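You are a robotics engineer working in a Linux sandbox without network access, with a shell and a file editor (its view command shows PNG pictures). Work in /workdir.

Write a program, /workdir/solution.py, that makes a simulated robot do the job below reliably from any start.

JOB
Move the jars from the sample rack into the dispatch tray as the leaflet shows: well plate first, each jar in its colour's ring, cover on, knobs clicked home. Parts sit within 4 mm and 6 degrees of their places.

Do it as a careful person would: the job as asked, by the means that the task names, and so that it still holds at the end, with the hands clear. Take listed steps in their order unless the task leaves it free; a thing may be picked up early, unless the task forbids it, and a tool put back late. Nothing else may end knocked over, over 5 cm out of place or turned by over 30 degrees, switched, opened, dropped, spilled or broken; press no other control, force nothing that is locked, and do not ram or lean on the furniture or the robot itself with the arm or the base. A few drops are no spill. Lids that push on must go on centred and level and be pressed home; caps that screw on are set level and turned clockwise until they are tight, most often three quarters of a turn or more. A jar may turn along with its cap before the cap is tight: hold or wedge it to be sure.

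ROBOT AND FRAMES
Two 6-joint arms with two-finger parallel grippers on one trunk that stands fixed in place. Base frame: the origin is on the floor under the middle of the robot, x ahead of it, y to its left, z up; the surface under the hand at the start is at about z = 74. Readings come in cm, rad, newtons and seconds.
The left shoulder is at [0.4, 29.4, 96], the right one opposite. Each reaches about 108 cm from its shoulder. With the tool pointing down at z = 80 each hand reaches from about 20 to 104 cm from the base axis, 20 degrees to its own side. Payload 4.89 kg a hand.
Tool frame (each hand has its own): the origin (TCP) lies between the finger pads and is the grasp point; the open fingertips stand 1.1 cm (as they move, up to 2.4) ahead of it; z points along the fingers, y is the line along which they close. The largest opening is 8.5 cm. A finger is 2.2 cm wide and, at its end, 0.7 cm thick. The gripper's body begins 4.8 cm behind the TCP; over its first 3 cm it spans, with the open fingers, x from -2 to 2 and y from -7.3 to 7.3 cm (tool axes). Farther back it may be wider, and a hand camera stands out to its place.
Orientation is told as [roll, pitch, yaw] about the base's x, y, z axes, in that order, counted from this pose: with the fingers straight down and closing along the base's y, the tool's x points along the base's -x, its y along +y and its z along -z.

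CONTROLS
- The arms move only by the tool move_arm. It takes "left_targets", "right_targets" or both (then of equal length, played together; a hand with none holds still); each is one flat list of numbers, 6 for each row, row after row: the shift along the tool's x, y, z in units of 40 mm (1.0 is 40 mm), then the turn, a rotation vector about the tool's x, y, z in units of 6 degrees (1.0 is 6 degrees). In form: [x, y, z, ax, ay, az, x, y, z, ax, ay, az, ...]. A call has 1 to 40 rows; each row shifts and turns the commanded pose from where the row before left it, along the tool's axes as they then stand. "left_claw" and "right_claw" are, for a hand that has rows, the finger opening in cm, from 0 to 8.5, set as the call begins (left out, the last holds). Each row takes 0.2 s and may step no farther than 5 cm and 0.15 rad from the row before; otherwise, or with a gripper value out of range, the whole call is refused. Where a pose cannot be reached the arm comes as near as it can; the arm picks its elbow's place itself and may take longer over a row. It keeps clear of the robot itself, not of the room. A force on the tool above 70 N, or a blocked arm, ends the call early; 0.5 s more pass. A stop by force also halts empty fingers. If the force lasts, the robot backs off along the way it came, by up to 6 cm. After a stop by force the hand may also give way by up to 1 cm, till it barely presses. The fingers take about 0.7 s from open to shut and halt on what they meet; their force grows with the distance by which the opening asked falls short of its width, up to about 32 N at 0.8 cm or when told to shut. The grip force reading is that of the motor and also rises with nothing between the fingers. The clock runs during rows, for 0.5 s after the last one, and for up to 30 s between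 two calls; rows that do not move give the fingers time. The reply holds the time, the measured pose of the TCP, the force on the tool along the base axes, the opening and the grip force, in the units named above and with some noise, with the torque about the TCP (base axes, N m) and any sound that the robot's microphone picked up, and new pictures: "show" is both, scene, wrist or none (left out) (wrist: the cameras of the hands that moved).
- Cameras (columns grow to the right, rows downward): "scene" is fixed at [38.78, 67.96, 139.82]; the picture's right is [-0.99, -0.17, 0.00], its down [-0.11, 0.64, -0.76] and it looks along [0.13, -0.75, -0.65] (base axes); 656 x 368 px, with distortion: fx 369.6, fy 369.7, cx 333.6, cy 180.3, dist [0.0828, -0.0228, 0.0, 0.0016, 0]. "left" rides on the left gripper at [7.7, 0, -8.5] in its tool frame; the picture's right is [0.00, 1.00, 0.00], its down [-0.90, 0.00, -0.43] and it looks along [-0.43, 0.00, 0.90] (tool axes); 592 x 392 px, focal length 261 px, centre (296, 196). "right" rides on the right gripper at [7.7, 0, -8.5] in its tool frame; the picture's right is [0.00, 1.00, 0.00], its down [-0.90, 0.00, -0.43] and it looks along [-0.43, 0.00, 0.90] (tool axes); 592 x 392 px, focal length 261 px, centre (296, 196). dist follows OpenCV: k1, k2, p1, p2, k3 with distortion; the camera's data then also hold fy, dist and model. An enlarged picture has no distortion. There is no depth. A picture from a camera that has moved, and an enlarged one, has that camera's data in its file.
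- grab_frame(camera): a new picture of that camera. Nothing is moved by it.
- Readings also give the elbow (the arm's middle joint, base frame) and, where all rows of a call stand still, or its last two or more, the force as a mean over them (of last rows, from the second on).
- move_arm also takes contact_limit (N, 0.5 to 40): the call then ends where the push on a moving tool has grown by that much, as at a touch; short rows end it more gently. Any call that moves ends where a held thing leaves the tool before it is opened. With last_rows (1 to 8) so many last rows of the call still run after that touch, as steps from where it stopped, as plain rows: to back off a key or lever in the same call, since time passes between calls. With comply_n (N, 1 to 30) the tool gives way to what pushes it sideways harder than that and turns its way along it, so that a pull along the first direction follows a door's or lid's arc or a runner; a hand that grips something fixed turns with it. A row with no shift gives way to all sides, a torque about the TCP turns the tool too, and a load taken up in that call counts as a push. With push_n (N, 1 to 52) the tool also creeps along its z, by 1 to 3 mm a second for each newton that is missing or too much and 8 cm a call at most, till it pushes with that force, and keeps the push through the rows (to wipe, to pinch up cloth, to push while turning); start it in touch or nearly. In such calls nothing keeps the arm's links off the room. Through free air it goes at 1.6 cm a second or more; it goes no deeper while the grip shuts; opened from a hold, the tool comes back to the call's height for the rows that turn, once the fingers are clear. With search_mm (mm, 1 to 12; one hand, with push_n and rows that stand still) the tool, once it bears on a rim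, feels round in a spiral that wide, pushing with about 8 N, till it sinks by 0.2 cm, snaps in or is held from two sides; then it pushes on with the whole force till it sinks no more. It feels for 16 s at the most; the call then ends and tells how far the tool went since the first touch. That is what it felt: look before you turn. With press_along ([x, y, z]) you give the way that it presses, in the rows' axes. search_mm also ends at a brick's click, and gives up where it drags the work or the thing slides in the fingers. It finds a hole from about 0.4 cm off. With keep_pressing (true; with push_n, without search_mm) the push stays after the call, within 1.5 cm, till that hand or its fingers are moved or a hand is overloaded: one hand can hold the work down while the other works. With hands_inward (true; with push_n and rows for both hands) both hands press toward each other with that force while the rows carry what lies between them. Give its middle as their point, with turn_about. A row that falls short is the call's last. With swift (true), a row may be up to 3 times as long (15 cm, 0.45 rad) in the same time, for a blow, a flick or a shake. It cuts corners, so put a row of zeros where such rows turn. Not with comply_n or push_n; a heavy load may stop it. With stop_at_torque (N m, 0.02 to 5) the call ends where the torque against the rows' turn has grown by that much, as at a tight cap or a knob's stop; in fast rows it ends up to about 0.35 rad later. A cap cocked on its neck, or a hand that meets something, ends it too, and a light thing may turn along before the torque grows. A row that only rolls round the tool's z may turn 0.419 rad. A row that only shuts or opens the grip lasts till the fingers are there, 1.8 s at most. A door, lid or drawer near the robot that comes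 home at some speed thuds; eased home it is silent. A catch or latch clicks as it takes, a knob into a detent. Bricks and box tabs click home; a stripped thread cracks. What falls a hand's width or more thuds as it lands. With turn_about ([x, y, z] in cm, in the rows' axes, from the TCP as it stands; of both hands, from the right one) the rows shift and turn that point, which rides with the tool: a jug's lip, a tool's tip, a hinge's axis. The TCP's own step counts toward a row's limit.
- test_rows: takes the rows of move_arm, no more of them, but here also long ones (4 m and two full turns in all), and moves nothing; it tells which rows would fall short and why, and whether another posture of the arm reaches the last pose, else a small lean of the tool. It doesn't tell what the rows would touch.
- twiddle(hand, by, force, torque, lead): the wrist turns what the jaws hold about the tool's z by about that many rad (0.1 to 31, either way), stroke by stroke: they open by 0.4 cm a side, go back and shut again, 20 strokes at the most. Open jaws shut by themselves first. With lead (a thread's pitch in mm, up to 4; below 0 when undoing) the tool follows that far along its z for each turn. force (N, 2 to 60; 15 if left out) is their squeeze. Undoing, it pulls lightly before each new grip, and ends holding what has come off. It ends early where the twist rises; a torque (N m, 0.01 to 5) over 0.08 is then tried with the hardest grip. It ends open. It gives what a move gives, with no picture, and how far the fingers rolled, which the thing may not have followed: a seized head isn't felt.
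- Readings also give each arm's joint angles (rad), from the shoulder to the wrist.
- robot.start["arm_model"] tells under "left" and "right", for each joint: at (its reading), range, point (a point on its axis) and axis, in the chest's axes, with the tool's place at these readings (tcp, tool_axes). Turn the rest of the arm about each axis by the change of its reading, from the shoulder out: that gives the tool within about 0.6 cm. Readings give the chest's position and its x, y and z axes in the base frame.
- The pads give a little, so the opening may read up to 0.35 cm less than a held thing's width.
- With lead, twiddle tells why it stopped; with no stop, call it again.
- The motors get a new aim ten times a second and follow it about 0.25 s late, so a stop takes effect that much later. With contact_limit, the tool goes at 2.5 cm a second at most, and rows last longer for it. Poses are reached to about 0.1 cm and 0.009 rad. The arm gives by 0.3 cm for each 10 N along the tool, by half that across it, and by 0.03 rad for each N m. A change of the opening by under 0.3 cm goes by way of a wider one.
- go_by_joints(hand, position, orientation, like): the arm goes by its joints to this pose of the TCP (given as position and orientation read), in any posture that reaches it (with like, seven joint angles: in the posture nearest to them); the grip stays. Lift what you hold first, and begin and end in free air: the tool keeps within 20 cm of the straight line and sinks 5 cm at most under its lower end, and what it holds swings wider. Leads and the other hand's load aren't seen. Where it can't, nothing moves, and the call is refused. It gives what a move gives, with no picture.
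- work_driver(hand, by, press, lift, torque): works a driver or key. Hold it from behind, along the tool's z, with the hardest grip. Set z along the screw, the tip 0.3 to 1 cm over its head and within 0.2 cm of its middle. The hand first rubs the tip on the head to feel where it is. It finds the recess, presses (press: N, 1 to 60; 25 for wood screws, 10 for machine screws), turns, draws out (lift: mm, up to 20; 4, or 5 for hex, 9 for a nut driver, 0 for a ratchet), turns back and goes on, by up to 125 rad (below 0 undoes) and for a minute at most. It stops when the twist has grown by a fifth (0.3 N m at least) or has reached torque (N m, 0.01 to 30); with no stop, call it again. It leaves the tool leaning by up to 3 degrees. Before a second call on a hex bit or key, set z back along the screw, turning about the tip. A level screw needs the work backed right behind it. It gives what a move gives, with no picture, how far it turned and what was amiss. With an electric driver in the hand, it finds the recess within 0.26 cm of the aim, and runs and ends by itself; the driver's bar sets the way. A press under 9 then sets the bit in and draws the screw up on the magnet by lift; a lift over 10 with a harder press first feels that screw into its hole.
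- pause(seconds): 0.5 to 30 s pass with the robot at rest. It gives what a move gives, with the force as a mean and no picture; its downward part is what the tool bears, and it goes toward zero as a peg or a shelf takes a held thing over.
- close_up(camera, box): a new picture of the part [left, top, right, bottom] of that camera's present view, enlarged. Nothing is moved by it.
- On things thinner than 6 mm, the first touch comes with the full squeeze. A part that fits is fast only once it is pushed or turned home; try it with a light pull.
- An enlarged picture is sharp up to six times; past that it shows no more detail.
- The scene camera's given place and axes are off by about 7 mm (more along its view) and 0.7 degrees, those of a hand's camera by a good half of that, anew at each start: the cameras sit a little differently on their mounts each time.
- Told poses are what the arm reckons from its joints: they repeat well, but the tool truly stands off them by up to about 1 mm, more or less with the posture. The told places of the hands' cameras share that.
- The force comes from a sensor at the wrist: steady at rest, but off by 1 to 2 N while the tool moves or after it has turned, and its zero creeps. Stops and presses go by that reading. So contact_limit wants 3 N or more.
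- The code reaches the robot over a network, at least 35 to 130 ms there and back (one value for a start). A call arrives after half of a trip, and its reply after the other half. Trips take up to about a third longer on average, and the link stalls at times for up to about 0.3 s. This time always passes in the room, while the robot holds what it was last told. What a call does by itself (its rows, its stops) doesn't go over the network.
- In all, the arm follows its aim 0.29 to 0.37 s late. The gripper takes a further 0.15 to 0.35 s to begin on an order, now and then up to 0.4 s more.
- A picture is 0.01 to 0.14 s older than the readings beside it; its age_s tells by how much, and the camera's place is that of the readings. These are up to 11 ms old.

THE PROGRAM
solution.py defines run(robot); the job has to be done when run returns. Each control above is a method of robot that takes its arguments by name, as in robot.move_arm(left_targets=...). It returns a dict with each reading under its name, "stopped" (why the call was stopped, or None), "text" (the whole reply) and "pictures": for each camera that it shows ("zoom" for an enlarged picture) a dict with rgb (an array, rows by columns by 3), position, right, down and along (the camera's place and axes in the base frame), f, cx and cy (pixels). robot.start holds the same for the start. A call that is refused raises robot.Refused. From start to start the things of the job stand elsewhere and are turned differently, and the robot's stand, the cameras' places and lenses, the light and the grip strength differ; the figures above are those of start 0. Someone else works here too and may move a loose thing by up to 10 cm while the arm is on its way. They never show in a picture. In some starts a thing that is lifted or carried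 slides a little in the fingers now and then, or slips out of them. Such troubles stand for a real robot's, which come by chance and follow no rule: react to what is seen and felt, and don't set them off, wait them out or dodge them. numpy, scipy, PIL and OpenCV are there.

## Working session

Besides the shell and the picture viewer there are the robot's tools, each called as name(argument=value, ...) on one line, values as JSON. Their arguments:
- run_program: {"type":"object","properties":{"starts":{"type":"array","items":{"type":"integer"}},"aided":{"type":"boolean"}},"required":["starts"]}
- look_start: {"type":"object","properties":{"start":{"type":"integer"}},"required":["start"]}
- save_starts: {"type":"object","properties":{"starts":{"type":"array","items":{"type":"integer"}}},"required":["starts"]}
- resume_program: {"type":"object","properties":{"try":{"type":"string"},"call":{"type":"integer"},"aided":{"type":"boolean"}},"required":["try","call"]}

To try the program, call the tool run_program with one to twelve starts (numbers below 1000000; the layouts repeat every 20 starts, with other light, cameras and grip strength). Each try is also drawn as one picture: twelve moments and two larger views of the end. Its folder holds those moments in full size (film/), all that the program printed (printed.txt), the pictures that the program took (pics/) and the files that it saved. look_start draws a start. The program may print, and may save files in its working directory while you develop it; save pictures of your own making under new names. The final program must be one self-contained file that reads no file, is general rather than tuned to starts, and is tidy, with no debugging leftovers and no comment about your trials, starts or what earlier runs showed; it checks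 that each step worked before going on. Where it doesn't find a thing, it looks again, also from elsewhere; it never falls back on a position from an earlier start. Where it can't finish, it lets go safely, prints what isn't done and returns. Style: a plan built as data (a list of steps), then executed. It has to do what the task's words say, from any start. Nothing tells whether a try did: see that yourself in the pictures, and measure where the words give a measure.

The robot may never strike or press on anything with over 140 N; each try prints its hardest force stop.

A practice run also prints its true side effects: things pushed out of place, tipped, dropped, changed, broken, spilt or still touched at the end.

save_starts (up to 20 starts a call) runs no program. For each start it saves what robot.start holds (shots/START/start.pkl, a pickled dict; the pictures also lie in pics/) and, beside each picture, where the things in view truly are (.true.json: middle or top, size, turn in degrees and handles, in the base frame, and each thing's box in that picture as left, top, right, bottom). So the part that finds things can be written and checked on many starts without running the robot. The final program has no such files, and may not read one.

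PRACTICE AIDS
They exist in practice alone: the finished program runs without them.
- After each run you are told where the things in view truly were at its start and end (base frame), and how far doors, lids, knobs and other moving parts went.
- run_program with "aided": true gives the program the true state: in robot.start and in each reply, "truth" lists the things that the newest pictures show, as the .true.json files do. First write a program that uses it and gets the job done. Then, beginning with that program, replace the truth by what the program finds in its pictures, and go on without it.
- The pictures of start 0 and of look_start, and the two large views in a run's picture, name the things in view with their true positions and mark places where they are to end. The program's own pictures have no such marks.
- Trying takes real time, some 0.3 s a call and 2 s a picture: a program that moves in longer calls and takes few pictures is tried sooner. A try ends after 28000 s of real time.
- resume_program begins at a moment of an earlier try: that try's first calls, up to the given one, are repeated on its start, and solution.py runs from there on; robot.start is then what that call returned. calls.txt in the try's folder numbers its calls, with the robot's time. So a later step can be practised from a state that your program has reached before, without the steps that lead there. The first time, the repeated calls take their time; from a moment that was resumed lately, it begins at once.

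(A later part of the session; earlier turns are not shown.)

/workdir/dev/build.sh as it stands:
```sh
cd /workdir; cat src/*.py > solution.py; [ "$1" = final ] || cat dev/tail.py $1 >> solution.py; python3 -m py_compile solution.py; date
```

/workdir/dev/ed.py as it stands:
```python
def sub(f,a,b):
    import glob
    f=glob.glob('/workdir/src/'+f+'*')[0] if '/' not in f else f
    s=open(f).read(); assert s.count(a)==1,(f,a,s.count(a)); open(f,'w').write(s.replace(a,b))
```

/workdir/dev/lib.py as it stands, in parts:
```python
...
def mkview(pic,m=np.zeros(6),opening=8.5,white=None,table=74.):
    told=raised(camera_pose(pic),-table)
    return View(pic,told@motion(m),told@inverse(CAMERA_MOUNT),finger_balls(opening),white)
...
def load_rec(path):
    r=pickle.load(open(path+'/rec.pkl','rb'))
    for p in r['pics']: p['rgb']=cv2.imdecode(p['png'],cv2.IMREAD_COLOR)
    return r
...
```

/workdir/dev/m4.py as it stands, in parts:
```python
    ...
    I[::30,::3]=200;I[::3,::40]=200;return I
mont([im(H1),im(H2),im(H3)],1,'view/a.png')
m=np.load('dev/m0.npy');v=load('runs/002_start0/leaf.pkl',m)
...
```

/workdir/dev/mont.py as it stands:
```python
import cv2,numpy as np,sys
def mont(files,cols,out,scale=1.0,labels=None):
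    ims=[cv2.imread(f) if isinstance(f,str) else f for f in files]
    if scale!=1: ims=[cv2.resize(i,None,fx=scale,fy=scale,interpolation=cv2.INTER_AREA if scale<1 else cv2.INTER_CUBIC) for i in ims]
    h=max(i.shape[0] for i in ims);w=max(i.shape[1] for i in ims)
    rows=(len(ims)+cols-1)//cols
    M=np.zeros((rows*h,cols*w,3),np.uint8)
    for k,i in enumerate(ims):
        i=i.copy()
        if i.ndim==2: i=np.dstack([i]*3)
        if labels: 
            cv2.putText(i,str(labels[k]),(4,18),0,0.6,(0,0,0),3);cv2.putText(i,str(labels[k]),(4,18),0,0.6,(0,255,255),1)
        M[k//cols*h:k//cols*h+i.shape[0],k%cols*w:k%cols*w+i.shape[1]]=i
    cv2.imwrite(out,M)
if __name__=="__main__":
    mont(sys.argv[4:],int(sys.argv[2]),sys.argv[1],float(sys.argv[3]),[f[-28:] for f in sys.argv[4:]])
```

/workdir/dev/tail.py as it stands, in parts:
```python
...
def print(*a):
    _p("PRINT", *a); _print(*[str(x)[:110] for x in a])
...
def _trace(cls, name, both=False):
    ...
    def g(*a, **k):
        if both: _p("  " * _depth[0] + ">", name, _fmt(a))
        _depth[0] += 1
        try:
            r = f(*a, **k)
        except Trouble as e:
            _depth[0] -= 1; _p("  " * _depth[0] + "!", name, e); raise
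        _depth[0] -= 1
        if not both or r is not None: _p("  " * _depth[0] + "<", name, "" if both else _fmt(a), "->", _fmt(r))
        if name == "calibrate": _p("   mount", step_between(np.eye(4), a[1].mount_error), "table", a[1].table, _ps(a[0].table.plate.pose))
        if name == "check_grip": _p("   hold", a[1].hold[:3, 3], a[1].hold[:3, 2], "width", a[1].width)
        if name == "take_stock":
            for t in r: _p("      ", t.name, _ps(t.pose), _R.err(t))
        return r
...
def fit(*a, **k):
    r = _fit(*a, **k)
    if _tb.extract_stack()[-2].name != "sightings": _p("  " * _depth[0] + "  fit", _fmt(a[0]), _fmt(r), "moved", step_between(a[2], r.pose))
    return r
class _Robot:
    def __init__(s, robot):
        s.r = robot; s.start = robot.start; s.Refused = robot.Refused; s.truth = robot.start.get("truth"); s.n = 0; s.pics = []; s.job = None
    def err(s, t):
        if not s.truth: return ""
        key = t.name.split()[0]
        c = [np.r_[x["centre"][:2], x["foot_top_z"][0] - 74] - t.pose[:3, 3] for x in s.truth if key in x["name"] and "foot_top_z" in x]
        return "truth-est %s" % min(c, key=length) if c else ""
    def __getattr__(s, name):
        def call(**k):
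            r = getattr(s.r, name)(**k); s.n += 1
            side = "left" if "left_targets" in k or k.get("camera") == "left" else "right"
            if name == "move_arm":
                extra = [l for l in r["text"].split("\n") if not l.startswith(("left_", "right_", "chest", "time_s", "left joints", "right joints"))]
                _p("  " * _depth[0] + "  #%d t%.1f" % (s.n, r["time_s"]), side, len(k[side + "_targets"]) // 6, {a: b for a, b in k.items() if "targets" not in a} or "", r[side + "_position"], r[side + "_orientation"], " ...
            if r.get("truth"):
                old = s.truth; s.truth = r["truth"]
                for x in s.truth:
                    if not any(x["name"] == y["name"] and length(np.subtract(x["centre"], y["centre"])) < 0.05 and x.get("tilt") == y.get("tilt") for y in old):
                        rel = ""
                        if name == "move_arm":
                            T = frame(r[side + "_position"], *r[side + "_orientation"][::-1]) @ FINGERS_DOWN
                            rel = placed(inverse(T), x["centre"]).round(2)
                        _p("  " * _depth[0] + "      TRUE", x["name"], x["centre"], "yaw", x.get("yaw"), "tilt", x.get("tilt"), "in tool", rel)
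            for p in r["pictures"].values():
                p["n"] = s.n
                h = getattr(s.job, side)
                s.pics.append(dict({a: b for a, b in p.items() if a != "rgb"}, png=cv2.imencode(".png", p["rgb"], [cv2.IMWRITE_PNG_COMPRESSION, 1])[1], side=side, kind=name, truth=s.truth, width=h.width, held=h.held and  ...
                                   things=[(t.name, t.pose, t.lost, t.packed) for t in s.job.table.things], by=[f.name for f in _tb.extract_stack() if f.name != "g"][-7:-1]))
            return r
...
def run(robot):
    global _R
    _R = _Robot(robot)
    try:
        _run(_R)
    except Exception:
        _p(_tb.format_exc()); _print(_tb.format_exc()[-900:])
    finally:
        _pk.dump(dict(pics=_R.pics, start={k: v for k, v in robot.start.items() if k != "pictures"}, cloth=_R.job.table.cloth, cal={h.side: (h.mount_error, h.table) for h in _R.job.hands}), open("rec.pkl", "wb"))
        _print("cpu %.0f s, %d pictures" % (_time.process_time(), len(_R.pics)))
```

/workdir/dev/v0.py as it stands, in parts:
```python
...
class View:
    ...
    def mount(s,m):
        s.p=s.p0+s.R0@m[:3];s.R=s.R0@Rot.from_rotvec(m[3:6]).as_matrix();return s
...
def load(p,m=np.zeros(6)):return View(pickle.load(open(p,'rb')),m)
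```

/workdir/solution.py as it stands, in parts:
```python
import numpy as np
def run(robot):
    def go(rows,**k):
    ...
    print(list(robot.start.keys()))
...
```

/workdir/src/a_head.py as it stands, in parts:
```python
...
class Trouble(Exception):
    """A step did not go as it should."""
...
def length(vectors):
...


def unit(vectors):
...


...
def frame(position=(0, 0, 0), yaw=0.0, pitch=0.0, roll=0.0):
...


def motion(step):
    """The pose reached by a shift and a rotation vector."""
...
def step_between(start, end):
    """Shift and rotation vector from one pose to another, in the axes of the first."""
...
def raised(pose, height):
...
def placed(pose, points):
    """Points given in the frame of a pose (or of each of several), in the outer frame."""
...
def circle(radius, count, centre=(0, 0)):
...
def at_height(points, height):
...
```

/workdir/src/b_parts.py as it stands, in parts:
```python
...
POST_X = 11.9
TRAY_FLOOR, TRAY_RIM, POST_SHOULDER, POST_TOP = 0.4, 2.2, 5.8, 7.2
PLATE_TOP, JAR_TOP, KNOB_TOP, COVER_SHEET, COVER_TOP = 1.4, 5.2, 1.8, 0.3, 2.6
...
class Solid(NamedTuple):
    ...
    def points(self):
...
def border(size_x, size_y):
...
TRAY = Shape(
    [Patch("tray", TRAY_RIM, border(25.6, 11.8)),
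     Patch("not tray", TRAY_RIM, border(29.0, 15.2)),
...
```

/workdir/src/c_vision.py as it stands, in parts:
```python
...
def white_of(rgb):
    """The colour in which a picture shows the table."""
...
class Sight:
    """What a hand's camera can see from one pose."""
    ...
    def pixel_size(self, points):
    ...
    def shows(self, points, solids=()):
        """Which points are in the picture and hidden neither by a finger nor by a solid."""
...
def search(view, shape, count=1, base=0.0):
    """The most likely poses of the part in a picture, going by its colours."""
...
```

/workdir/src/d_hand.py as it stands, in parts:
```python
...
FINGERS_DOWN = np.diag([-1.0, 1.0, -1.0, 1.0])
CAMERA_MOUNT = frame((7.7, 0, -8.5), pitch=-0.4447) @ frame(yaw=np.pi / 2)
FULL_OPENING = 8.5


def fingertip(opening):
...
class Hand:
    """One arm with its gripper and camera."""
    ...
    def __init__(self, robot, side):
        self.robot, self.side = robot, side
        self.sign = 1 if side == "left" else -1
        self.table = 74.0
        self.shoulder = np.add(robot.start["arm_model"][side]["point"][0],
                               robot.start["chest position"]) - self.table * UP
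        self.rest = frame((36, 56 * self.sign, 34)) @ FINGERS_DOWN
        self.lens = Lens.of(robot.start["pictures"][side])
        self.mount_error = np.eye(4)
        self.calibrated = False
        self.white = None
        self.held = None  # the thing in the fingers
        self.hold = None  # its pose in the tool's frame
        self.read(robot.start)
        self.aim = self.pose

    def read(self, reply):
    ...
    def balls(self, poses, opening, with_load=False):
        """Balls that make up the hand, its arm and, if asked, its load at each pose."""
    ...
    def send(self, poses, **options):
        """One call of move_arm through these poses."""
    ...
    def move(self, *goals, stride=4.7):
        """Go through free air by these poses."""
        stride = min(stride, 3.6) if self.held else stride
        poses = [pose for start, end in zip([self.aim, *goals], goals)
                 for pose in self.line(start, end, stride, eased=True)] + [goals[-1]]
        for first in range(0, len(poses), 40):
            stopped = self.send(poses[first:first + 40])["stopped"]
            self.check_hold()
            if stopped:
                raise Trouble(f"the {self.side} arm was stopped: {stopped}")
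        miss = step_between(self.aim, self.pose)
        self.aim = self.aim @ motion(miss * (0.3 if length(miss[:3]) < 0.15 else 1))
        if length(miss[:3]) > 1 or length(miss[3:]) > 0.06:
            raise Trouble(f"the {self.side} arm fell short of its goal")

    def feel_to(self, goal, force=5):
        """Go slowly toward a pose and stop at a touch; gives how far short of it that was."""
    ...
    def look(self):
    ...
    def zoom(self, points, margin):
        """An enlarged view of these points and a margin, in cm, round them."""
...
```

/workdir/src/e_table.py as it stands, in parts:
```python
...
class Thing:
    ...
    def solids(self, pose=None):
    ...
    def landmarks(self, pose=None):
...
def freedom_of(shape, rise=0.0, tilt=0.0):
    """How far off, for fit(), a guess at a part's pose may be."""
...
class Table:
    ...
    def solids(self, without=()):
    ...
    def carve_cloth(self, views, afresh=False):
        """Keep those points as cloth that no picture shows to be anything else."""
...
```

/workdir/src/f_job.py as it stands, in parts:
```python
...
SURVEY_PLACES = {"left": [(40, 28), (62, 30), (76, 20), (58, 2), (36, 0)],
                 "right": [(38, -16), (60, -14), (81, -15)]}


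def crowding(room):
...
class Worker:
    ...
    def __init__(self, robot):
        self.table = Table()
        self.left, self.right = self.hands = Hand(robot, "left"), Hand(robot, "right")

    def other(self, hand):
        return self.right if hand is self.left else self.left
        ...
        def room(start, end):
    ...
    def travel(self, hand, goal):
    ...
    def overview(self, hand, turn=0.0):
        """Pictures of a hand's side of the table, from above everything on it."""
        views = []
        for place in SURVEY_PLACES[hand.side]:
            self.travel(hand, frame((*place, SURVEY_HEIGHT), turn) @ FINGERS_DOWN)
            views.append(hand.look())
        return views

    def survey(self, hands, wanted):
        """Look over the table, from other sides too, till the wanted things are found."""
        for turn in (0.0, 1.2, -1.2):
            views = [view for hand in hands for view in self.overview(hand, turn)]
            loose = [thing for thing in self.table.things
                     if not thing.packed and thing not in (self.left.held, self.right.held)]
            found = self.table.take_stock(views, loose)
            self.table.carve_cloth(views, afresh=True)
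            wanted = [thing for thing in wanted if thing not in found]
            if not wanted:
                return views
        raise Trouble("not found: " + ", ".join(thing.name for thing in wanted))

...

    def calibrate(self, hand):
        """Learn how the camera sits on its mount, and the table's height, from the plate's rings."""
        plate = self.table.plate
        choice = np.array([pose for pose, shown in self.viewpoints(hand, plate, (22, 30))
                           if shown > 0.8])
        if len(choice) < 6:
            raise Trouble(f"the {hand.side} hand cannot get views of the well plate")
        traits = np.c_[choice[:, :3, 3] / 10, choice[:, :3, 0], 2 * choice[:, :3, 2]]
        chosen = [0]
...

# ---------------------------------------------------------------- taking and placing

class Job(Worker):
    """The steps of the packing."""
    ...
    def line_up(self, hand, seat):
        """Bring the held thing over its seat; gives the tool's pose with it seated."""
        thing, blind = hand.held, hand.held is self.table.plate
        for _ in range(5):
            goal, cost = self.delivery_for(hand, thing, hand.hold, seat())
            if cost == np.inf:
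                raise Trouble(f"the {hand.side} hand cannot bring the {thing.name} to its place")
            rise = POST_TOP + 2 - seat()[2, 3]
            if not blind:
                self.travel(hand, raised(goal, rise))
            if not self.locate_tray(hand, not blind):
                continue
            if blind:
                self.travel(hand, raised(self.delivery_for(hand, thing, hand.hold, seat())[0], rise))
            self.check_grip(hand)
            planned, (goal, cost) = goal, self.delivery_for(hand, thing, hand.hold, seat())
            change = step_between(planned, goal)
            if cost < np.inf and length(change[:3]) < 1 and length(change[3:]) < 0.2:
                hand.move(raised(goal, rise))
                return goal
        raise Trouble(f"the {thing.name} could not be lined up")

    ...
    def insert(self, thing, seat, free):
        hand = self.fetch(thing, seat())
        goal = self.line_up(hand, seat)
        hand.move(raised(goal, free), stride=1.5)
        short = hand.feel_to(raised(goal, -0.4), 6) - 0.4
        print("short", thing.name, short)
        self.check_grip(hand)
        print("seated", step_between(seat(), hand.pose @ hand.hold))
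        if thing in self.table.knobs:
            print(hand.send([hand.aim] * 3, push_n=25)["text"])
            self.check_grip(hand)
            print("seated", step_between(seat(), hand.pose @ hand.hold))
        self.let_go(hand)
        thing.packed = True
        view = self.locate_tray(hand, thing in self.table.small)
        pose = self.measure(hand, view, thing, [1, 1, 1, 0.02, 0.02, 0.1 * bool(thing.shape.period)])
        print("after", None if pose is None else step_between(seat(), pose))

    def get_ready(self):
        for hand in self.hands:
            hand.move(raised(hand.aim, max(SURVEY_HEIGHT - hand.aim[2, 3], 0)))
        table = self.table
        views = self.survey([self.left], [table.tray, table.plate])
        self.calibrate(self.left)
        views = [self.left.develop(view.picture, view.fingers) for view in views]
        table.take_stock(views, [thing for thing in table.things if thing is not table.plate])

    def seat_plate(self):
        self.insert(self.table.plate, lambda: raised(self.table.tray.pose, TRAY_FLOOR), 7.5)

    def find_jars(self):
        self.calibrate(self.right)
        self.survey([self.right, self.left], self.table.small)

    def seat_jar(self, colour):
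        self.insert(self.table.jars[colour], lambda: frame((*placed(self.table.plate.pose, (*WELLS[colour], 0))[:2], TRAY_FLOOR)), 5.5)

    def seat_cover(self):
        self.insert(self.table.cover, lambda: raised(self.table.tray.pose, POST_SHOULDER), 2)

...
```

```bash
cd /workdir && python3 - <<'EOF'
import sys; sys.path.insert(0,'dev')
from ed import sub
sub('b_','TRAY_FLOOR, TRAY_RIM, POST_SHOULDER, POST_TOP = 0.4, 2.2, 5.8, 7.2','TRAY_FLOOR, TRAY_RIM, POST_SHOULDER, POST_TOP = 0.7, 2.2, 5.9, 7.2')
sub('b_','border(25.6, 11.8)','border(26.3, 12.5)')
sub('d_','FULL_OPENING = 8.5\n','FULL_OPENING = 8.5\nTABLE_HEIGHT = 74.0\n')
sub('d_','        self.table = 74.0\n','')
s=open('src/d_hand.py').read().replace('self.table','TABLE_HEIGHT'); open('src/d_hand.py','w').write(s)
sub('d_','''        self.aim = self.aim @ motion(miss * (0.3 if length(miss[:3]) < 0.15 else 1))
        if length(miss[:3]) > 1 or length(miss[3:]) > 0.06:
            raise Trouble(f"the {self.side} arm fell short of its goal")
''','''        self.aim = self.aim @ motion(miss * (0.3 if length(miss[:3]) < 0.2 else 1))
        if length(miss[:3]) > 1 or length(miss[3:]) > 0.06:
            raise Trouble(f"the {self.side} arm fell short of its goal")

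    def ease_down(self, goal, drop):
        """Come down the last bit in steps, each making up for what the joints' friction kept back."""
        self.move(raised(goal, drop), stride=2)
        for share in (0.75, 0.5, 0.25, 0):
            miss = step_between(raised(goal, self.pose[2, 3] - goal[2, 3]), self.pose)
            if length(miss[:3]) < 0.02 and length(miss[3:]) < 0.004:
                break
            self.aim = self.pose
            self.send([raised(goal, share * drop)])
''')
s=open('src/f_job.py').read()
a=s.index('    def calibrate(self, hand):'); b=s.index('# ---------------------------------------------------------------- taking and placing')
s=s[:a]+'''    def calibration_poses(self, hand):
        """Poses over the plate: a half turn apart, both near and far, and one to the side."""
        plate, offers = self.table.plate, []
        inward = at_height(unit(hand.shoulder[:2] - plate.pose[:2, 3]), 0)
        for shift, yaw in product((0, 4, 8, 12, 16), np.radians(range(0, 360, 15))):
            pivot = plate.pose[:3, 3] + shift * inward
            poses = np.array([frame(pivot + aside * inward + height * UP, yaw + turn) @ FINGERS_DOWN
                              for aside, height, turn in CALIBRATION_STATIONS])
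            posture = hand.posture(poses)
            if posture.slack.min() > 0.5 and self.table.room(hand.balls(poses, hand.width), []).min() > 2:
                shown = min(hand.sight(pose).shows(plate.landmarks()).mean() for pose in poses)
                turning = np.abs(np.diff([*hand.posture(hand.aim[None]).spin, *posture.spin])).sum()
                offers.append((shown - 0.01 * shift - 0.02 * turning, poses))
        if not offers:
            raise Trouble(f"the {hand.side} hand cannot get views of the well plate")
        return max(offers, key=lambda offer: offer[0])[1]

    def calibrate(self, hand):
        """Learn from the plate's rings how the camera sits on its mount."""
        plate, shots = self.table.plate, []
        rings = at_height(np.array([*WELLS.values()]), PLATE_TOP)
        for pose in self.calibration_poses(hand):
            self.travel(hand, pose)
            view = hand.zoom(plate.landmarks(), 2.0)
            result = fit(view, PLATE, plate.pose, freedom_of(PLATE, 1, 0.05), 0.35)
            for guess in search(view, PLATE, base=plate.pose[2, 3]) if result.support < 0.9 else []:
                result = fit(view, PLATE, guess, freedom_of(PLATE, 1, 0.05), 0.35)
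            if result.support < 0.75 or result.shown < 0.4:
                plate.lost = True
                raise Trouble("the well plate is no longer where it was")
            centres = placed(result.pose, rings)
            shots.append((view, view.pixels(centres), view.shows(centres)))

        def misfit(unknown):
            centres = placed(plate.pose @ frame((*unknown[6:8], 0), unknown[8]), rings)
            errors = []
            for view, pixels, shown in shots:
                sight = Sight(view.lens, view.tool @ CAMERA_MOUNT @ motion(unknown), None, None)
                errors.append((sight.pixels(centres) - pixels)[shown] * sight.pixel_size(centres))
            return np.concatenate(errors).ravel()

        solution = least_squares(misfit, np.zeros(9), x_scale="jac")
        print("calibration", solution.fun.std())
        if solution.fun.std() > 0.06:
            plate.lost = True
            raise Trouble(f"the {hand.side} camera's views of the well plate disagree")
        hand.mount_error, hand.calibrated = motion(solution.x), True
        plate.pose = plate.pose @ frame((*solution.x[6:8], 0), solution.x[8])


'''+s[b:]
open('src/f_job.py','w').write(s)
sub('f_','''(60, -14), (81, -15)]}
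''','''(60, -14), (81, -15)]}
CALIBRATION_STATIONS = [(12, 26, 0), (0, 26, 0), (0, 9.5, 0), (0, 9.5, np.pi), (0, 26, np.pi)]
''')
sub('f_','''        hand.move(raised(goal, free), stride=1.5)
        short = hand.feel_to(raised(goal, -0.4), 6) - 0.4
        print("short", thing.name, short)
''','''        hand.ease_down(raised(goal, free), 1.2)
        short = hand.feel_to(raised(goal, -0.4), 6) - 0.4
        print("short", thing.name, short)
        if short > 0.3:
            hand.send([hand.aim] * 2, push_n=8, search_mm=4)
            print("short", thing.name, hand.pose[2, 3] - goal[2, 3])
''')
sub('f_','''                hand.move(raised(goal, rise))
                return goal''','''                return goal''')
sub('f_','TRAY_FLOOR), 7.5)','TRAY_FLOOR), 6.8)')
sub('f_','TRAY_FLOOR)), 5.5)','TRAY_FLOOR)), 2)')
sub('f_','POST_SHOULDER), 2)','POST_SHOULDER), 1.7)')
sub('f_','''        self.calibrate(self.right)
        self.survey([self.right, self.left], self.table.small)''','''        self.calibrate(self.right)
        self.survey([self.right], [thing for thing in self.table.small if thing.lost])''')
sub('f_','''            views.append(hand.look())
        return views''','''            views.append(hand.look())
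        self.overviews[hand] = views
        return views''')
sub('f_','self.table.carve_cloth(views, afresh=True)','self.table.carve_cloth(sum(self.overviews.values(), []), afresh=True)')
sub('f_','''Hand(robot, "right")
''','''Hand(robot, "right")
        self.overviews = {}  # each hand's latest pictures of its side of the table
''')
sub('f_','''for view in views]
        table.take''','''for view in views]
        self.overviews[self.left] = views
        table.take''')
sub('d_','self.white = None','self.white = white_of(robot.start["pictures"][side]["rgb"].astype(np.float32))')
# tail: state at each call, resume
sub('/workdir/dev/tail.py',', "table", a[1].table, _ps',', _ps')
sub('/workdir/dev/tail.py','''            r = getattr(s.r, name)(**k); s.n += 1
''','''            s.states[s.n] = _state(s.job)
            r = getattr(s.r, name)(**k); s.n += 1
''')
sub('/workdir/dev/tail.py','s.job = None\n','s.job = None; s.states = {}\n')
sub('/workdir/dev/tail.py','''class _Robot:''','''def _state(job):
    return dict(things=[(t.pose, t.lost, t.packed) for t in job.table.things], hands=[dict({k: v for k, v in vars(h).items() if k not in ("robot", "held", "lens")}, held=h.held and job.table.things.index(h.held)) for h in job.hands])
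def _resume(robot, folder, call):
    rec = _pk.load(open("/workdir/runs/%s/rec.pkl" % folder, "rb"))
    robot.start = dict(robot.start, pictures=rec["start"]["pictures"], arm_model=rec["start"]["arm_model"]); robot.n = call
    job = Job(robot); st = rec["states"][call]
    for t, x in zip(job.table.things, st["things"]): t.pose, t.lost, t.packed = x
    for h, x in zip(job.hands, st["hands"]):
        vars(h).update(x); h.held = None if x["held"] is None else job.table.things[x["held"]]
    job.table.cloth = rec["cloth"]
    return job
class _Robot:''')
sub('/workdir/dev/tail.py','start={k: v for k, v in robot.start.items() if k != "pictures"}','states={**_R.states, _R.n: _state(_R.job)}, start=_R.start')
sub('/workdir/dev/tail.py','(h.mount_error, h.table)','(h.mount_error, 74.0)')
sub('/workdir/dev/tail.py','"left joints", "right joints"','"left joints", "right joints", "stopped in"')
sub('/workdir/dev/tail.py','"STOP " + r["stopped"] if','"STOP " + r["stopped"].split(";")[0] if')
EOF
bash dev/build.sh
```

```text
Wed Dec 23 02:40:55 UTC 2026
```

run_program(starts=[4,3], aided=true)

```text
start 4: the program ran to its end; ended at 233 s after 79 calls; force stops 0; side effects: jt green is still touched; picture: runs/009_start4/film.png
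truly, at the start (base frame, cm): dispatch tray middle [52.2, 24.4, 77.6], turned -87.0 degrees; well plate middle [56.2, 46.5, 74.7], turned 0.0 degrees; red powder jar middle [29.3, 8.5, 76.6], turned -84.0 degrees; orange powder jar middle [79.4, -0.7, 76.6], turned 83.0 degrees; yellow powder jar middle [69.8, 2.8, 77.0], turned 1.0 degrees; green powder jar middle [39.3, 0.0, 76.6], turned 171.0 degrees; blue powder jar middle [62.9, -10.9, 76.6], turned -91.0 degrees; purple powder jar middle [64.3, 2.8, 77.0], turned -22.0 degrees; pink powder jar middle [71.9, -10.0, 76.6], turned -171.0 degrees; black powder jar middle [41.1, 6.8, 76.6], turned -151.0 degrees; jar cover middle [68.6, 21.5, 75.3], turned -82.0 degrees; press knob middle [39.5, 22.4, 74.9], turned -49.0 degrees; press knob middle [38.7, 15.8, 74.9], turned -108.0 degrees; teal t-shirt middle [56.9, -23.6, 78.6], its own corners (two of the hem, then the upper outer ends) [[66.7, -27.9, 74.2], [63.5, -26.0, 74.1], [66.5, -19.6, 77.1], [66.5, -21.1, 74.4]], the middle of its top edge [51.0, -21.5, 81.9], 12% lying open; sample rack middle [61.5, 0.0, 74.8], turned 0.0 degrees; leaflet middle [86.3, 29.0, 87.3], turned -90.0 degrees
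truly, at the end (base frame, cm): dispatch tray middle [52.3, 24.4, 77.6], turned -87.0 degrees; well plate middle [52.3, 24.4, 75.4], turned -86.0 degrees; red powder jar middle [29.3, 8.5, 76.6], turned -84.0 degrees; orange powder jar middle [79.4, -0.7, 76.6], turned 83.0 degrees; yellow powder jar middle [69.8, 2.8, 77.0], turned 1.0 degrees; green powder jar middle [39.3, 0.0, 79.0], turned 171.0 degrees; blue powder jar middle [62.9, -10.9, 76.6], turned -91.0 degrees; purple powder jar middle [64.3, 2.8, 77.0], turned -22.0 degrees; pink powder jar middle [71.9, -10.0, 76.6], turned -171.0 degrees; black powder jar middle [41.1, 6.8, 76.6], turned -151.0 degrees; jar cover middle [68.6, 21.5, 75.3], turned -82.0 degrees; press knob middle [39.5, 22.4, 74.9], turned -49.0 degrees; press knob middle [38.7, 15.8, 74.9], turned -108.0 degrees; sample rack middle [61.5, 0.0, 74.8], turned 0.0 degrees; teal t-shirt middle [56.9, -23.6, 78.6], its own corners (two of the hem, then the upper outer ends) [[66.7, -27.9, 74.2], [63.5, -26.0, 74.1], [66.5, -19.6, 77.1], [66.5, -21.1, 74.4]], the middle of its top edge [51.0, -21.5, 81.9], 12% lying open
== find the tray and the well plate
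calibration 0.011999042124258492
== set the well plate into the tray
short well plate 1.4423865740734199
short well plate -0.03761342592658412
seated [-0.024  0.058  0.043 -0.001 -0.002  0.008]
after [-0.095 -0.002 -0.044 -0.002 -0.002  0.006]
== find the jars and the knobs
calibration 0.01338061050383997
== set the red jar into its ring
TROUBLE the left hand has no clear way
== set the orange jar into its ring
TROUBLE the right hand cannot get at the orange jar
== set the yellow jar into its ring
TROUBLE the left hand cannot get at the yellow jar
== set the green jar into its ring
TROUBLE the left hand cannot bring the green jar to its place
cpu 62 s, 29 pictures

start 3: the program ran to its end; ended at 282 s after 119 calls; force stops 0; side effects: jt green is still touched; picture: runs/009_start3/film.png
truly, at the start (base frame, cm): dispatch tray middle [52.5, 18.0, 77.6], turned -90.0 degrees; well plate middle [59.4, 41.4, 74.7], turned 3.0 degrees; red powder jar middle [38.7, 16.6, 76.6], turned -108.0 degrees; orange powder jar middle [62.4, -16.0, 76.6], turned 169.0 degrees; yellow powder jar middle [70.3, -1.0, 77.0], turned -1.0 degrees; green powder jar middle [33.3, -0.3, 76.6], turned -103.0 degrees; blue powder jar middle [81.9, -7.9, 76.6], turned 127.0 degrees; purple powder jar middle [49.9, -13.9, 76.6], turned -66.0 degrees; pink powder jar middle [41.2, -6.8, 76.6], turned 4.0 degrees; black powder jar middle [39.9, 6.0, 76.6], turned -125.0 degrees; jar cover middle [68.3, 19.1, 75.3], turned -95.0 degrees; press knob middle [35.4, -9.1, 74.9], turned -93.0 degrees; press knob middle [41.4, -0.6, 74.9], turned 46.0 degrees; teal t-shirt middle [56.9, -28.6, 78.6], its own corners (two of the hem, then the upper outer ends) [[66.7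, -32.9, 74.2], [63.5, -31.0, 74.1], [66.5, -24.6, 77.1], [66.5, -26.1, 74.4]], the middle of its top edge [51.0, -26.5, 81.9], 12% lying open; sample rack middle [62.0, -3.4, 74.8], turned -2.0 degrees; leaflet middle [86.4, 19.9, 87.3], turned -88.0 degrees
truly, at the end (base frame, cm): dispatch tray middle [52.5, 18.0, 77.6], turned -90.0 degrees; well plate middle [52.5, 18.1, 75.4], turned -90.0 degrees; red powder jar middle [55.1, 26.0, 77.3], turned -93.0 degrees; orange powder jar middle [55.1, 20.7, 77.3], turned 20.0 degrees; yellow powder jar middle [70.3, -1.0, 77.0], turned -1.0 degrees; green powder jar middle [33.3, -0.3, 79.0], turned -103.0 degrees; blue powder jar middle [81.9, -7.9, 76.6], turned 127.0 degrees; purple powder jar middle [49.9, -13.9, 76.6], turned -66.0 degrees; pink powder jar middle [41.2, -6.8, 76.6], turned 4.0 degrees; black powder jar middle [39.9, 6.0, 76.6], turned -125.0 degrees; jar cover middle [68.3, 19.1, 75.3], turned -95.0 degrees; press knob middle [35.4, -9.1, 74.9], turned -93.0 degrees; press knob middle [41.4, -0.6, 74.9], turned 46.0 degrees; sample rack middle [62.0, -3.4, 74.8], turned -2.0 degrees; teal t-shirt middle [56.9, -28.6, 78.6], its own corners (two of the hem, then the upper outer ends) [[66.7, -32.9, 74.2], [63.5, -31.0, 74.1], [66.5, -24.6, 77.1], [66.5, -26.1, 74.4]], the middle of its top edge [51.0, -26.5, 81.9], 12% lying open
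== find the tray and the well plate
calibration 0.006010449477156528
== set the well plate into the tray
short well plate 0.026241690878662793
seated [ 0.008  0.039  0.03  -0.001  0.001 -0.   ]
after [-0.097  0.002 -0.027  0.001  0.001  0.002]
== find the jars and the knobs
calibration 0.008579173782076704
== set the red jar into its ring
short red jar -0.06250621553200164
seated [ 0.036 -0.026 -0.061 -0.001 -0.004  0.258]
after None
== set the orange jar into its ring
short orange jar -0.03792319257153631
seated [ 0.    -0.023 -0.041 -0.002  0.    -2.614]
after None
== set the yellow jar into its ring
TROUBLE the left hand cannot get at the yellow jar
== set the green jar into its ring
TROUBLE the left hand cannot bring the green jar to its place
cpu 64 s, 41 pictures
```

```bash
cd /workdir && grep -vE "TRUE|truth-est" runs/009_start3/log.txt | cut -c1-200 | sed -n '22,135p'
```

```text
    #20 t58.4 left 37  [58.73, 41.53, 83.54] [0.003, -0.002, -3.142] F [-4.0, 1.5, -8.8] w 8.53 0.0  
    fit view#21 Fit([59.19 41.62 -0.14 | r2.9 p0.1 y2.3] sup 0.22 shown 1.00 doubt 0.021) moved [ 0.515  0.048 -0.144  0.051  0.002 -0.001]
    fit view#21 Fit([59.85 41.37 -0.19 | r-0.1 p-0.4 y2.4] sup 1.00 shown 0.94 doubt 0.011) moved [-0.093 -0.012 -0.194 -0.001 -0.006 -0.001]
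    #22 t61.4 left 9  [58.65, 41.53, 99.97] [0.003, -0.002, -3.142] F [-4.0, 1.3, -9.6] w 8.53 0.1  
    fit view#23 Fit([59.31 41.54 -0.30 | r1.2 p-0.5 y2.3] sup 0.24 shown 1.00 doubt 0.030) moved [ 0.629 -0.038 -0.305  0.022 -0.009 -0.001]
    fit view#23 Fit([59.97 41.36 -0.19 | r-0.0 p-0.4 y2.4] sup 1.00 shown 0.97 doubt 0.013) moved [-0.02  -0.015 -0.191 -0.    -0.007 -0.001]
PRINT calibration 0.006010449477156528
   mount [-0.064  0.403  0.046 -0.008 -0.    -0.   ] [59.33 41.44 0.00 | r0.0 p0.0 y2.4]
> take_stock ((view#5,view#7,view#9,view#11,view#13),(leaflet,dispatch tray,cover,sample rack,red jar,orange jar,yellow jar,green jar,blue jar,purple jar,pink jar,black jar,knob,knob))
< take_stock  -> (leaflet,dispatch tray,cover,sample rack,red jar,orange jar,yellow jar,green jar,blue jar,purple jar,pink jar,black jar,knob,knob)
       sample rack [61.89 -3.35 0.00 | r0.0 p0.0 y-2.6] 
PRINT == set the well plate into the tray
> insert (well plate,6.80)
  > fetch (well plate,[52.45 18.04 0.70 | r0.0 p0.0 y-90.1])
    < grasp_for (left,well plate) -> ([59.33 41.44 2.42 | r0.0 p0.0 y138.5],0.16)
    < delivery_for (left,well plate,[0.00 0.00 2.42 | r0.0 p0.0 y136.1],[52.45 18.04 0.70 | r0.0 p0.0 y-90.1]) -> ([52.45 18.04 3.12 | r0.0 p0.0 y46.0],0.23)
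    > pick (left,well plate)
      < grasp_for (left,well plate) -> ([59.33 41.44 2.42 | r0.0 p0.0 y138.5],0.16)
        #24 t78.6 left 2 {'left_claw': 6.5} [58.65, 41.53, 99.95] [0.003, -0.002, -3.142] F [-4.3, 1.2, -9.6] w 6.52 0.1  
        #25 t81.7 left 11  [59.37, 41.47, 83.43] [0.002, -0.002, 2.417] F [-3.9, 1.7, -8.6] w 6.52 0.0  
          fit view#26 Fit([59.34 41.45 -0.00 | r-0.0 p0.0 y2.4] sup 0.99 shown 0.95 doubt 0.010) moved [ 0.01   0.01  -0.    -0.     0.    -0.001]
      < measure (left,view#26,well plate) -> [59.34 41.45 -0.00 | r-0.0 p0.0 y2.4]
      < grasp_for (left,well plate) -> ([59.34 41.45 2.42 | r0.0 p-0.0 y138.5],0.09)
        #27 t84.0 left 6  [59.34, 41.47, 78.55] [-0.004, 0.0, 2.417] F [-4.1, 1.5, -8.2] w 6.52 0.0  
        #28 t86.0 left 6 {'contact_limit': 5} [59.35, 41.45, 76.37] [-0.004, 0.0, 2.417] F [-0.2, -0.1, -0.2] w 6.52 0.0  
        #29 t87.8 left 2 {'left_claw': 3.5} [59.34, 41.45, 76.38] [-0.004, 0.0, 2.417] F [-0.8, 0.0, 1.9] w 4.56 38.8  
        #30 t89.6 left 5  [59.37, 41.45, 78.89] [-0.004, 0.0, 2.417] F [0.3, -0.2, -3.9] w 4.56 38.6  
      > check_grip (left)
          fit view#31 Fit([59.30 41.55 2.51 | r0.0 p0.2 y2.3] sup 0.98 shown 0.74 doubt 0.010) moved [-0.068  0.095 -0.005  0.     0.003 -0.003]
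      < check_grip  -> 0.02
   hold [ 0.017 -0.004  2.369] [ 0.003 -0.004 -1.   ] width 4.56
  < fetch  -> left
  > line_up (left)
    < delivery_for (left,well plate,[0.02 -0.00 2.37 | r0.1 p0.3 y136.3],[52.45 18.04 0.70 | r0.0 p0.0 y-90.1]) -> ([52.45 18.07 3.07 | r-0.3 p0.2 y46.2],0.17)
    > locate_tray (left,False)
      > look_at (left,dispatch tray)
          #32 t101.3 left 34  [66.78, 8.32, 97.61] [0.0, 0.302, 0.328] F [3.3, -2.9, 4.0] w 4.56 38.9  
      < look_at  -> view#33
          fit view#33 Fit([52.40 18.08 -0.00 | r0.0 p-0.0 y-90.0] sup 0.96 shown 0.65 doubt 0.041) moved [-0.04  -0.045 -0.     0.    -0.     0.002]
      < measure (left,view#33,dispatch tray) -> [52.40 18.08 -0.00 | r0.0 p-0.0 y-90.0]
    < locate_tray  -> view#33
    < delivery_for (left,well plate,[0.02 -0.00 2.37 | r0.1 p0.3 y136.3],[52.40 18.08 0.70 | r0.0 p-0.0 y-90.0]) -> ([52.41 18.11 3.07 | r-0.3 p0.2 y46.3],0.19)
      #34 t105.3 left 12  [52.39, 18.14, 85.54] [-0.004, 0.005, 0.808] F [2.7, -1.2, 1.8] w 4.56 38.8  
    > check_grip (left)
        fit view#35 Fit([52.33 18.22 9.12 | r-0.1 p0.0 y-90.0] sup 0.98 shown 0.73 doubt 0.010) moved [-0.11  -0.049 -0.051  0.     0.001 -0.001]
    < check_grip  -> 0.01
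   hold [ 0.01  -0.005  2.374] [ 0.004 -0.004 -1.   ] width 4.56
    < delivery_for (left,well plate,[0.01 -0.01 2.37 | r0.0 p0.3 y136.3],[52.40 18.08 0.70 | r0.0 p-0.0 y-90.0]) -> ([52.41 18.11 3.07 | r-0.3 p0.2 y46.3],0.05)
  < line_up  -> [52.41 18.11 3.07 | r-0.3 p0.2 y46.3]
    #36 t106.7 left 2  [52.43, 18.14, 85.04] [-0.004, 0.005, 0.808] F [2.3, -0.9, 2.1] w 4.56 38.8  
    #37 t107.7 left 1  [52.45, 18.16, 84.73] [-0.004, 0.005, 0.808] F [2.5, -1.2, 1.8] w 4.56 38.5  
    #38 t108.6 left 1  [52.36, 18.01, 84.55] [-0.007, -0.004, 0.808] F [2.4, -1.1, 2.1] w 4.56 38.9  
    #39 t109.6 left 1  [52.44, 18.16, 84.13] [-0.003, 0.005, 0.808] F [2.4, -1.0, 2.1] w 4.56 38.5  
    #40 t110.6 left 1  [52.33, 18.12, 83.87] [-0.003, 0.005, 0.808] F [2.3, -0.9, 2.1] w 4.56 38.7  
    #41 t114.9 left 18 {'contact_limit': 6} [52.45, 18.1, 77.1] [-0.003, 0.004, 0.808] F [0.0, -0.1, -2.7] w 4.56 38.5 STOP stopped in row 18 (left hand): the force on the tool changed by as much as w
PRINT short well plate 0.026241690878662793
  > check_grip (left)
      fit view#42 Fit([52.37 18.16 0.69 | r-0.1 p0.1 y-90.0] sup 0.97 shown 0.73 doubt 0.010) moved [-0.083 -0.076 -0.036 -0.     0.001  0.   ]
  < check_grip  -> 0.00
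   hold [ 0.013 -0.005  2.37 ] [ 0.004 -0.005 -1.   ] width 4.56
PRINT seated [ 0.008  0.039  0.03  -0.001  0.001 -0.   ]
  > let_go (left)
      #43 t116.6 left 2 {'left_claw': 6.5} [52.45, 18.11, 77.11] [-0.003, 0.005, 0.808] F [-0.4, -0.3, -0.6] w 6.52 0.1  
      #44 t118.8 left 7  [52.41, 18.12, 82.11] [-0.003, 0.005, 0.808] F [-0.1, 0.2, -0.8] w 6.52 0.1  
  > locate_tray (left,False)
    > look_at (left,dispatch tray)
        #45 t121.5 left 9  [54.07, 18.84, 91.54] [-0.002, -0.002, 0.284] F [0.8, -0.5, 1.7] w 6.52 0.0  
    < look_at  -> view#46
        fit view#46 Fit([52.36 18.11 -0.00 | r0.0 p-0.0 y-90.1] sup 0.97 shown 0.97 doubt 0.021) moved [-0.024 -0.041 -0.     0.     0.    -0.002]
    < measure (left,view#46,dispatch tray) -> [52.36 18.11 -0.00 | r0.0 p-0.0 y-90.1]
        fit view#46 Fit([52.35 18.20 0.73 | r-0.1 p0.1 y-90.0] sup 0.99 shown 1.00 doubt 0.012) moved [-0.101 -0.051 -0.    -0.    -0.     0.002]
    < measure (left,view#46,well plate,(0.10,0.10,0,0,0,0.01)) -> [52.35 18.20 0.73 | r-0.1 p0.1 y-90.0]
  < locate_tray  -> view#46
      fit view#46 Fit([52.37 18.20 0.67 | r0.1 p0.1 y-90.0] sup 0.99 shown 1.00 doubt 0.017) moved [-0.004  0.014 -0.057  0.002 -0.     0.   ]
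  < measure (left,view#46,well plate,(1,1,1,0.02,0.02,0.10)) -> [52.37 18.20 0.67 | r0.1 p0.1 y-90.0]
PRINT after [-0.097  0.002 -0.027  0.001  0.001  0.002]
PRINT == find the jars and the knobs
> calibrate (right)
    #47 t127.1 left 18  [35.93, 56.01, 107.99] [0.002, 0.005, 0.003] F [1.7, -1.0, 3.0] w 6.52 0.0  
    #48 t132.8 right 24  [44.95, 8.63, 100.68] [-0.003, 0.002, 1.569] F [-5.6, 0.3, -4.4] w 8.53 0.0  
    fit view#49 Fit([52.73 17.81 1.07 | r0.3 p-0.1 y-90.1] sup 1.00 shown 1.00 doubt 0.025) moved [ 0.395  0.38   0.339  0.006 -0.002 -0.002]
    #50 t135.2 right 7  [52.34, 18.18, 100.74] [0.002, -0.002, 1.567] F [-5.4, 0.4, -4.4] w 8.53 0.0  
    fit view#51 Fit([52.69 17.81 1.05 | r0.3 p-0.0 y-90.1] sup 1.00 shown 1.00 doubt 0.013) moved [ 0.387  0.34   0.317  0.006 -0.002 -0.001]
    #52 t138.1 right 9  [52.34, 18.19, 84.26] [0.002, -0.002, 1.567] F [-5.8, 0.3, -4.8] w 8.53 0.0  
    fit view#53 Fit([52.66 17.83 1.03 | r0.3 p-0.1 y-90.1] sup 1.00 shown 1.00 doubt 0.010) moved [ 0.368  0.304  0.298  0.006 -0.002 -0.002]
    #54 t146.5 right 37  [52.36, 18.18, 84.26] [-0.002, -0.002, -1.569] F [5.4, 0.3, 6.0] w 8.53 0.1  
    fit view#55 Fit([52.29 18.41 1.04 | r-0.1 p0.1 y-90.1] sup 1.00 shown 1.00 doubt 0.010) moved [-0.206 -0.063  0.308 -0.001 -0.    -0.002]
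    #56 t149.3 right 9  [52.29, 18.22, 100.69] [0.002, 0.0, -1.569] F [5.4, 0.0, 5.5] w 8.53 0.1  
    fit view#57 Fit([52.28 18.41 1.04 | r-0.1 p0.1 y-90.1] sup 1.00 shown 1.00 doubt 0.013) moved [-0.212 -0.076  0.309 -0.     0.    -0.002]
PRINT calibration 0.008579173782076704
   mount [ 0.119  0.12   0.409 -0.     0.003 -0.002] [52.48 18.12 0.73 | r-0.1 p0.1 y-89.9]
> survey ((right),())
    #58 t154.4 right 20  [38.04, -15.98, 107.97] [0.004, -0.002, 0.002] F [-0.4, 0.8, 0.4] w 8.53 0.0  
    #60 t157.6 right 11  [59.99, -14.02, 107.94] [0.004, -0.002, 0.002] F [0.2, -0.1, 0.2] w 8.53 0.0  
    #62 t160.6 right 10  [81.01, -15.01, 107.93] [0.004, -0.002, 0.002] F [-0.6, -0.1, 0.7] w 8.53 0.1  
  > take_stock ((view#59,view#61,view#63),(leaflet,dispatch tray,cover,sample rack,red jar,orange jar,yellow jar,green jar,blue jar,purple jar,pink jar,black jar,knob,knob))
  < take_stock  -> (leaflet,red jar,orange jar,green jar,blue jar,purple jar,pink jar,black jar,knob,knob)
< survey  -> (view#59,view#61,view#63)
PRINT == set the red jar into its ring
> insert (red jar,2)
  > fetch (red jar,[55.16 25.93 0.70 | r0.0 p0.0 y0.0])
    < grasp_for (left,red jar) -> ([38.63 16.53 5.12 | r0.0 p0.0 y-65.0],0.05)
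    < delivery_for (left,red jar,[0.00 0.00 5.12 | r0.0 p0.0 y-65.0],[55.16 25.93 0.70 | r0.0 p0.0 y0.0]) -> ([55.16 25.93 5.82 | r0.0 p0.0 y-50.0],0.50)
    < grasp_for (right,red jar) -> ([38.63 16.53 5.12 | r0.0 p0.0 y40.0],0.02)
    < delivery_for (right,red jar,[0.00 0.00 5.12 | r0.0 p0.0 y40.0],[55.16 25.93 0.70 | r0.0 p0.0 y0.0]) -> ([55.16 25.93 5.82 | r0.0 p0.0 y-40.0],0.72)
    > pick (left,red jar)
      < grasp_for (left,red jar) -> ([38.63 16.53 5.12 | r0.0 p0.0 y-65.0],0.05)
        #64 t173.1 left 2 {'left_claw': 5.0} [35.94, 56.01, 107.99] [0.002, 0.004, -0.005] F [1.9, -0.7, 3.5] w 5.04 0.1  
        #65 t178.6 right 23  [35.94, -55.97, 108.09] [0.004, -0.002, 0.002] F [0.3, 0.2, 0.6] w 8.53 0.1  
        #66 t183.0 left 18  [38.69, 16.53, 83.97] [-0.001, 0.002, -1.133] F [3.6, -0.9, 8.3] w 5.04 0.0  
          fit view#67 Fit([38.54 16.72 -0.00 | r0.0 p0.0 y0.0] sup 1.00 shown 1.00 doubt 0.022) moved [-0.091  0.194 -0.     0.     0.    -0.   ]
      < measure (left,view#67,red jar) -> [38.54 16.72 -0.00 | r0.0 p0.0 y0.0]
        fit view#68 Fit([38.57 16.67 -0.10 | r0.0 p0.0 y0.0] sup 1.00 shown 1.00 doubt 0.043) moved [ 0.031 -0.047 -0.099  0.     0.    -0.   ]
      < grasp_for (left,red jar) -> ([38.57 16.67 5.02 | r0.0 p0.0 y-65.0],0.04)
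```

```bash
cd /workdir && cat >> dev/lib.py <<'EOF'
class FakeRobot:
    def __init__(s,start): s.start=start
def job_at(rec,call=None):
    job=Job(FakeRobot(rec['start'])); st=rec['states'][call or max(rec['states'])]
    for t,x in zip(job.table.things,st['things']): t.pose,t.lost,t.packed=x
    for h,x in zip(job.hands,st['hands']):
        vars(h).update(x); h.held=None if x['held'] is None else job.table.things[x['held']]
    job.table.cloth=rec['cloth']; return job
def view_of(rec,n):
    p=[p for p in rec['pics'] if p['n']==n][0]
    white=None
    if p['kind']=='close_up': white=rec['states'][n]['hands'][p['side']=='right']['white']
    return mkview(p,step_between(np.eye(4),rec['cal'][p['side']][0]),p['width'],white)
EOF
cat > dev/d5.py <<'EOF'
from lib import *
import matplotlib; matplotlib.use('Agg'); import matplotlib.pyplot as plt
fig,ax=plt.subplots(1,2,figsize=(16,8))
for a,n in zip(ax,('009_start4','009_start3')):
    r=load_rec('runs/'+n); j=job_at(r); c=r['cloth']; c=c[np.argsort(c[:,2])]
    plt.colorbar(a.scatter(c[:,0],c[:,1],c=c[:,2],s=8))
    for t in j.table.things: a.text(*t.pose[:2,3],t.name)
    a.set_xlim(10,112); a.set_ylim(-66,66)
plt.savefig('view/a.png',dpi=70)
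EOF
python3 dev/d5.py
```

```text
Traceback (most recent call last):
  File "/workdir/dev/d5.py", line 2, in <module>
    import matplotlib; matplotlib.use('Agg'); import matplotlib.pyplot as plt
    ^^^^^^^^^^^^^^^^^
ModuleNotFoundError: No module named 'matplotlib'
```

```bash
cd /workdir && cat > dev/d5.py <<'EOF'
from lib import *
def topview(j,s=6):
    img=np.full((132*s,100*s,3),255,np.uint8)
    P=lambda p:(int((p[0]-12)*s),int((66-p[1])*s))
    c=j.table.cloth; c=c[np.argsort(c[:,2])]
    for p in c: cv2.circle(img,P(p),3,[int(x) for x in cv2.applyColorMap(np.uint8([[p[2]*18]]),cv2.COLORMAP_JET)[0,0]],-1)
    for t in j.table.things:
        if t.pose is None: continue
        for so in t.solids():
            for p in so.points()[::(7 if t.name=='leaflet' else 1)]:
                if p[2]>=-0.1: cv2.circle(img,P(p),1,(90,90,90),-1)
        cv2.putText(img,t.name[:6],P(t.pose[:2,3]),0,0.45,(0,0,200))
    return img
if __name__=='__main__':
    mont([topview(job_at(load_rec('runs/'+n))) for n in sys.argv[1:]],3,'view/a.png',1)
EOF
python3 dev/d5.py 009_start4 009_start3
cat > solution.py <<'EOF'
import numpy as np
def run(robot):
    cmd=np.zeros(6)
    def go(rows):
        rows=np.array(rows,float); cmd[:]+=rows.sum(0)
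        r=robot.move_arm(left_targets=list(np.c_[rows[:,:3]/4,np.degrees(rows[:,3:])/6].ravel()))
        return r
    p0=np.array(robot.start['left_position'])
    def err(r): return (np.array(r['left_position'])-p0)*[-1,1,-1]-cmd[:3]
    o=[]
    for s in [1]*14+[-1]*14: r=go([[0,0.025*s,0,0,0,0.0015*s]]); o.append((round(cmd[1],3),round(r['left_position'][1]-p0[1],2),round(cmd[5],4),-r['left_orientation'][2]))
    for i in range(4): print(*[x[i] for x in o])
    for name,prof in (('one',[1]),('lin',[.25]*4),('eased',[.5,.3,.15,.04,.01]),('dither',[1.3,-.5,.33,-.2,.1,-.03])):
        e=[]
        for d in ([.8,.6,.5],[-.7,.5,.6],[.5,-.8,-.6],[-.6,-.6,-.4]):
            d=np.r_[d,0,0,0]; go([-d*0.9]); r=go([d*k for k in prof]); e.append(err(r).round(2).tolist()+r['left_orientation'])
        print(name,e)
EOF
```

```text
(no output)
```

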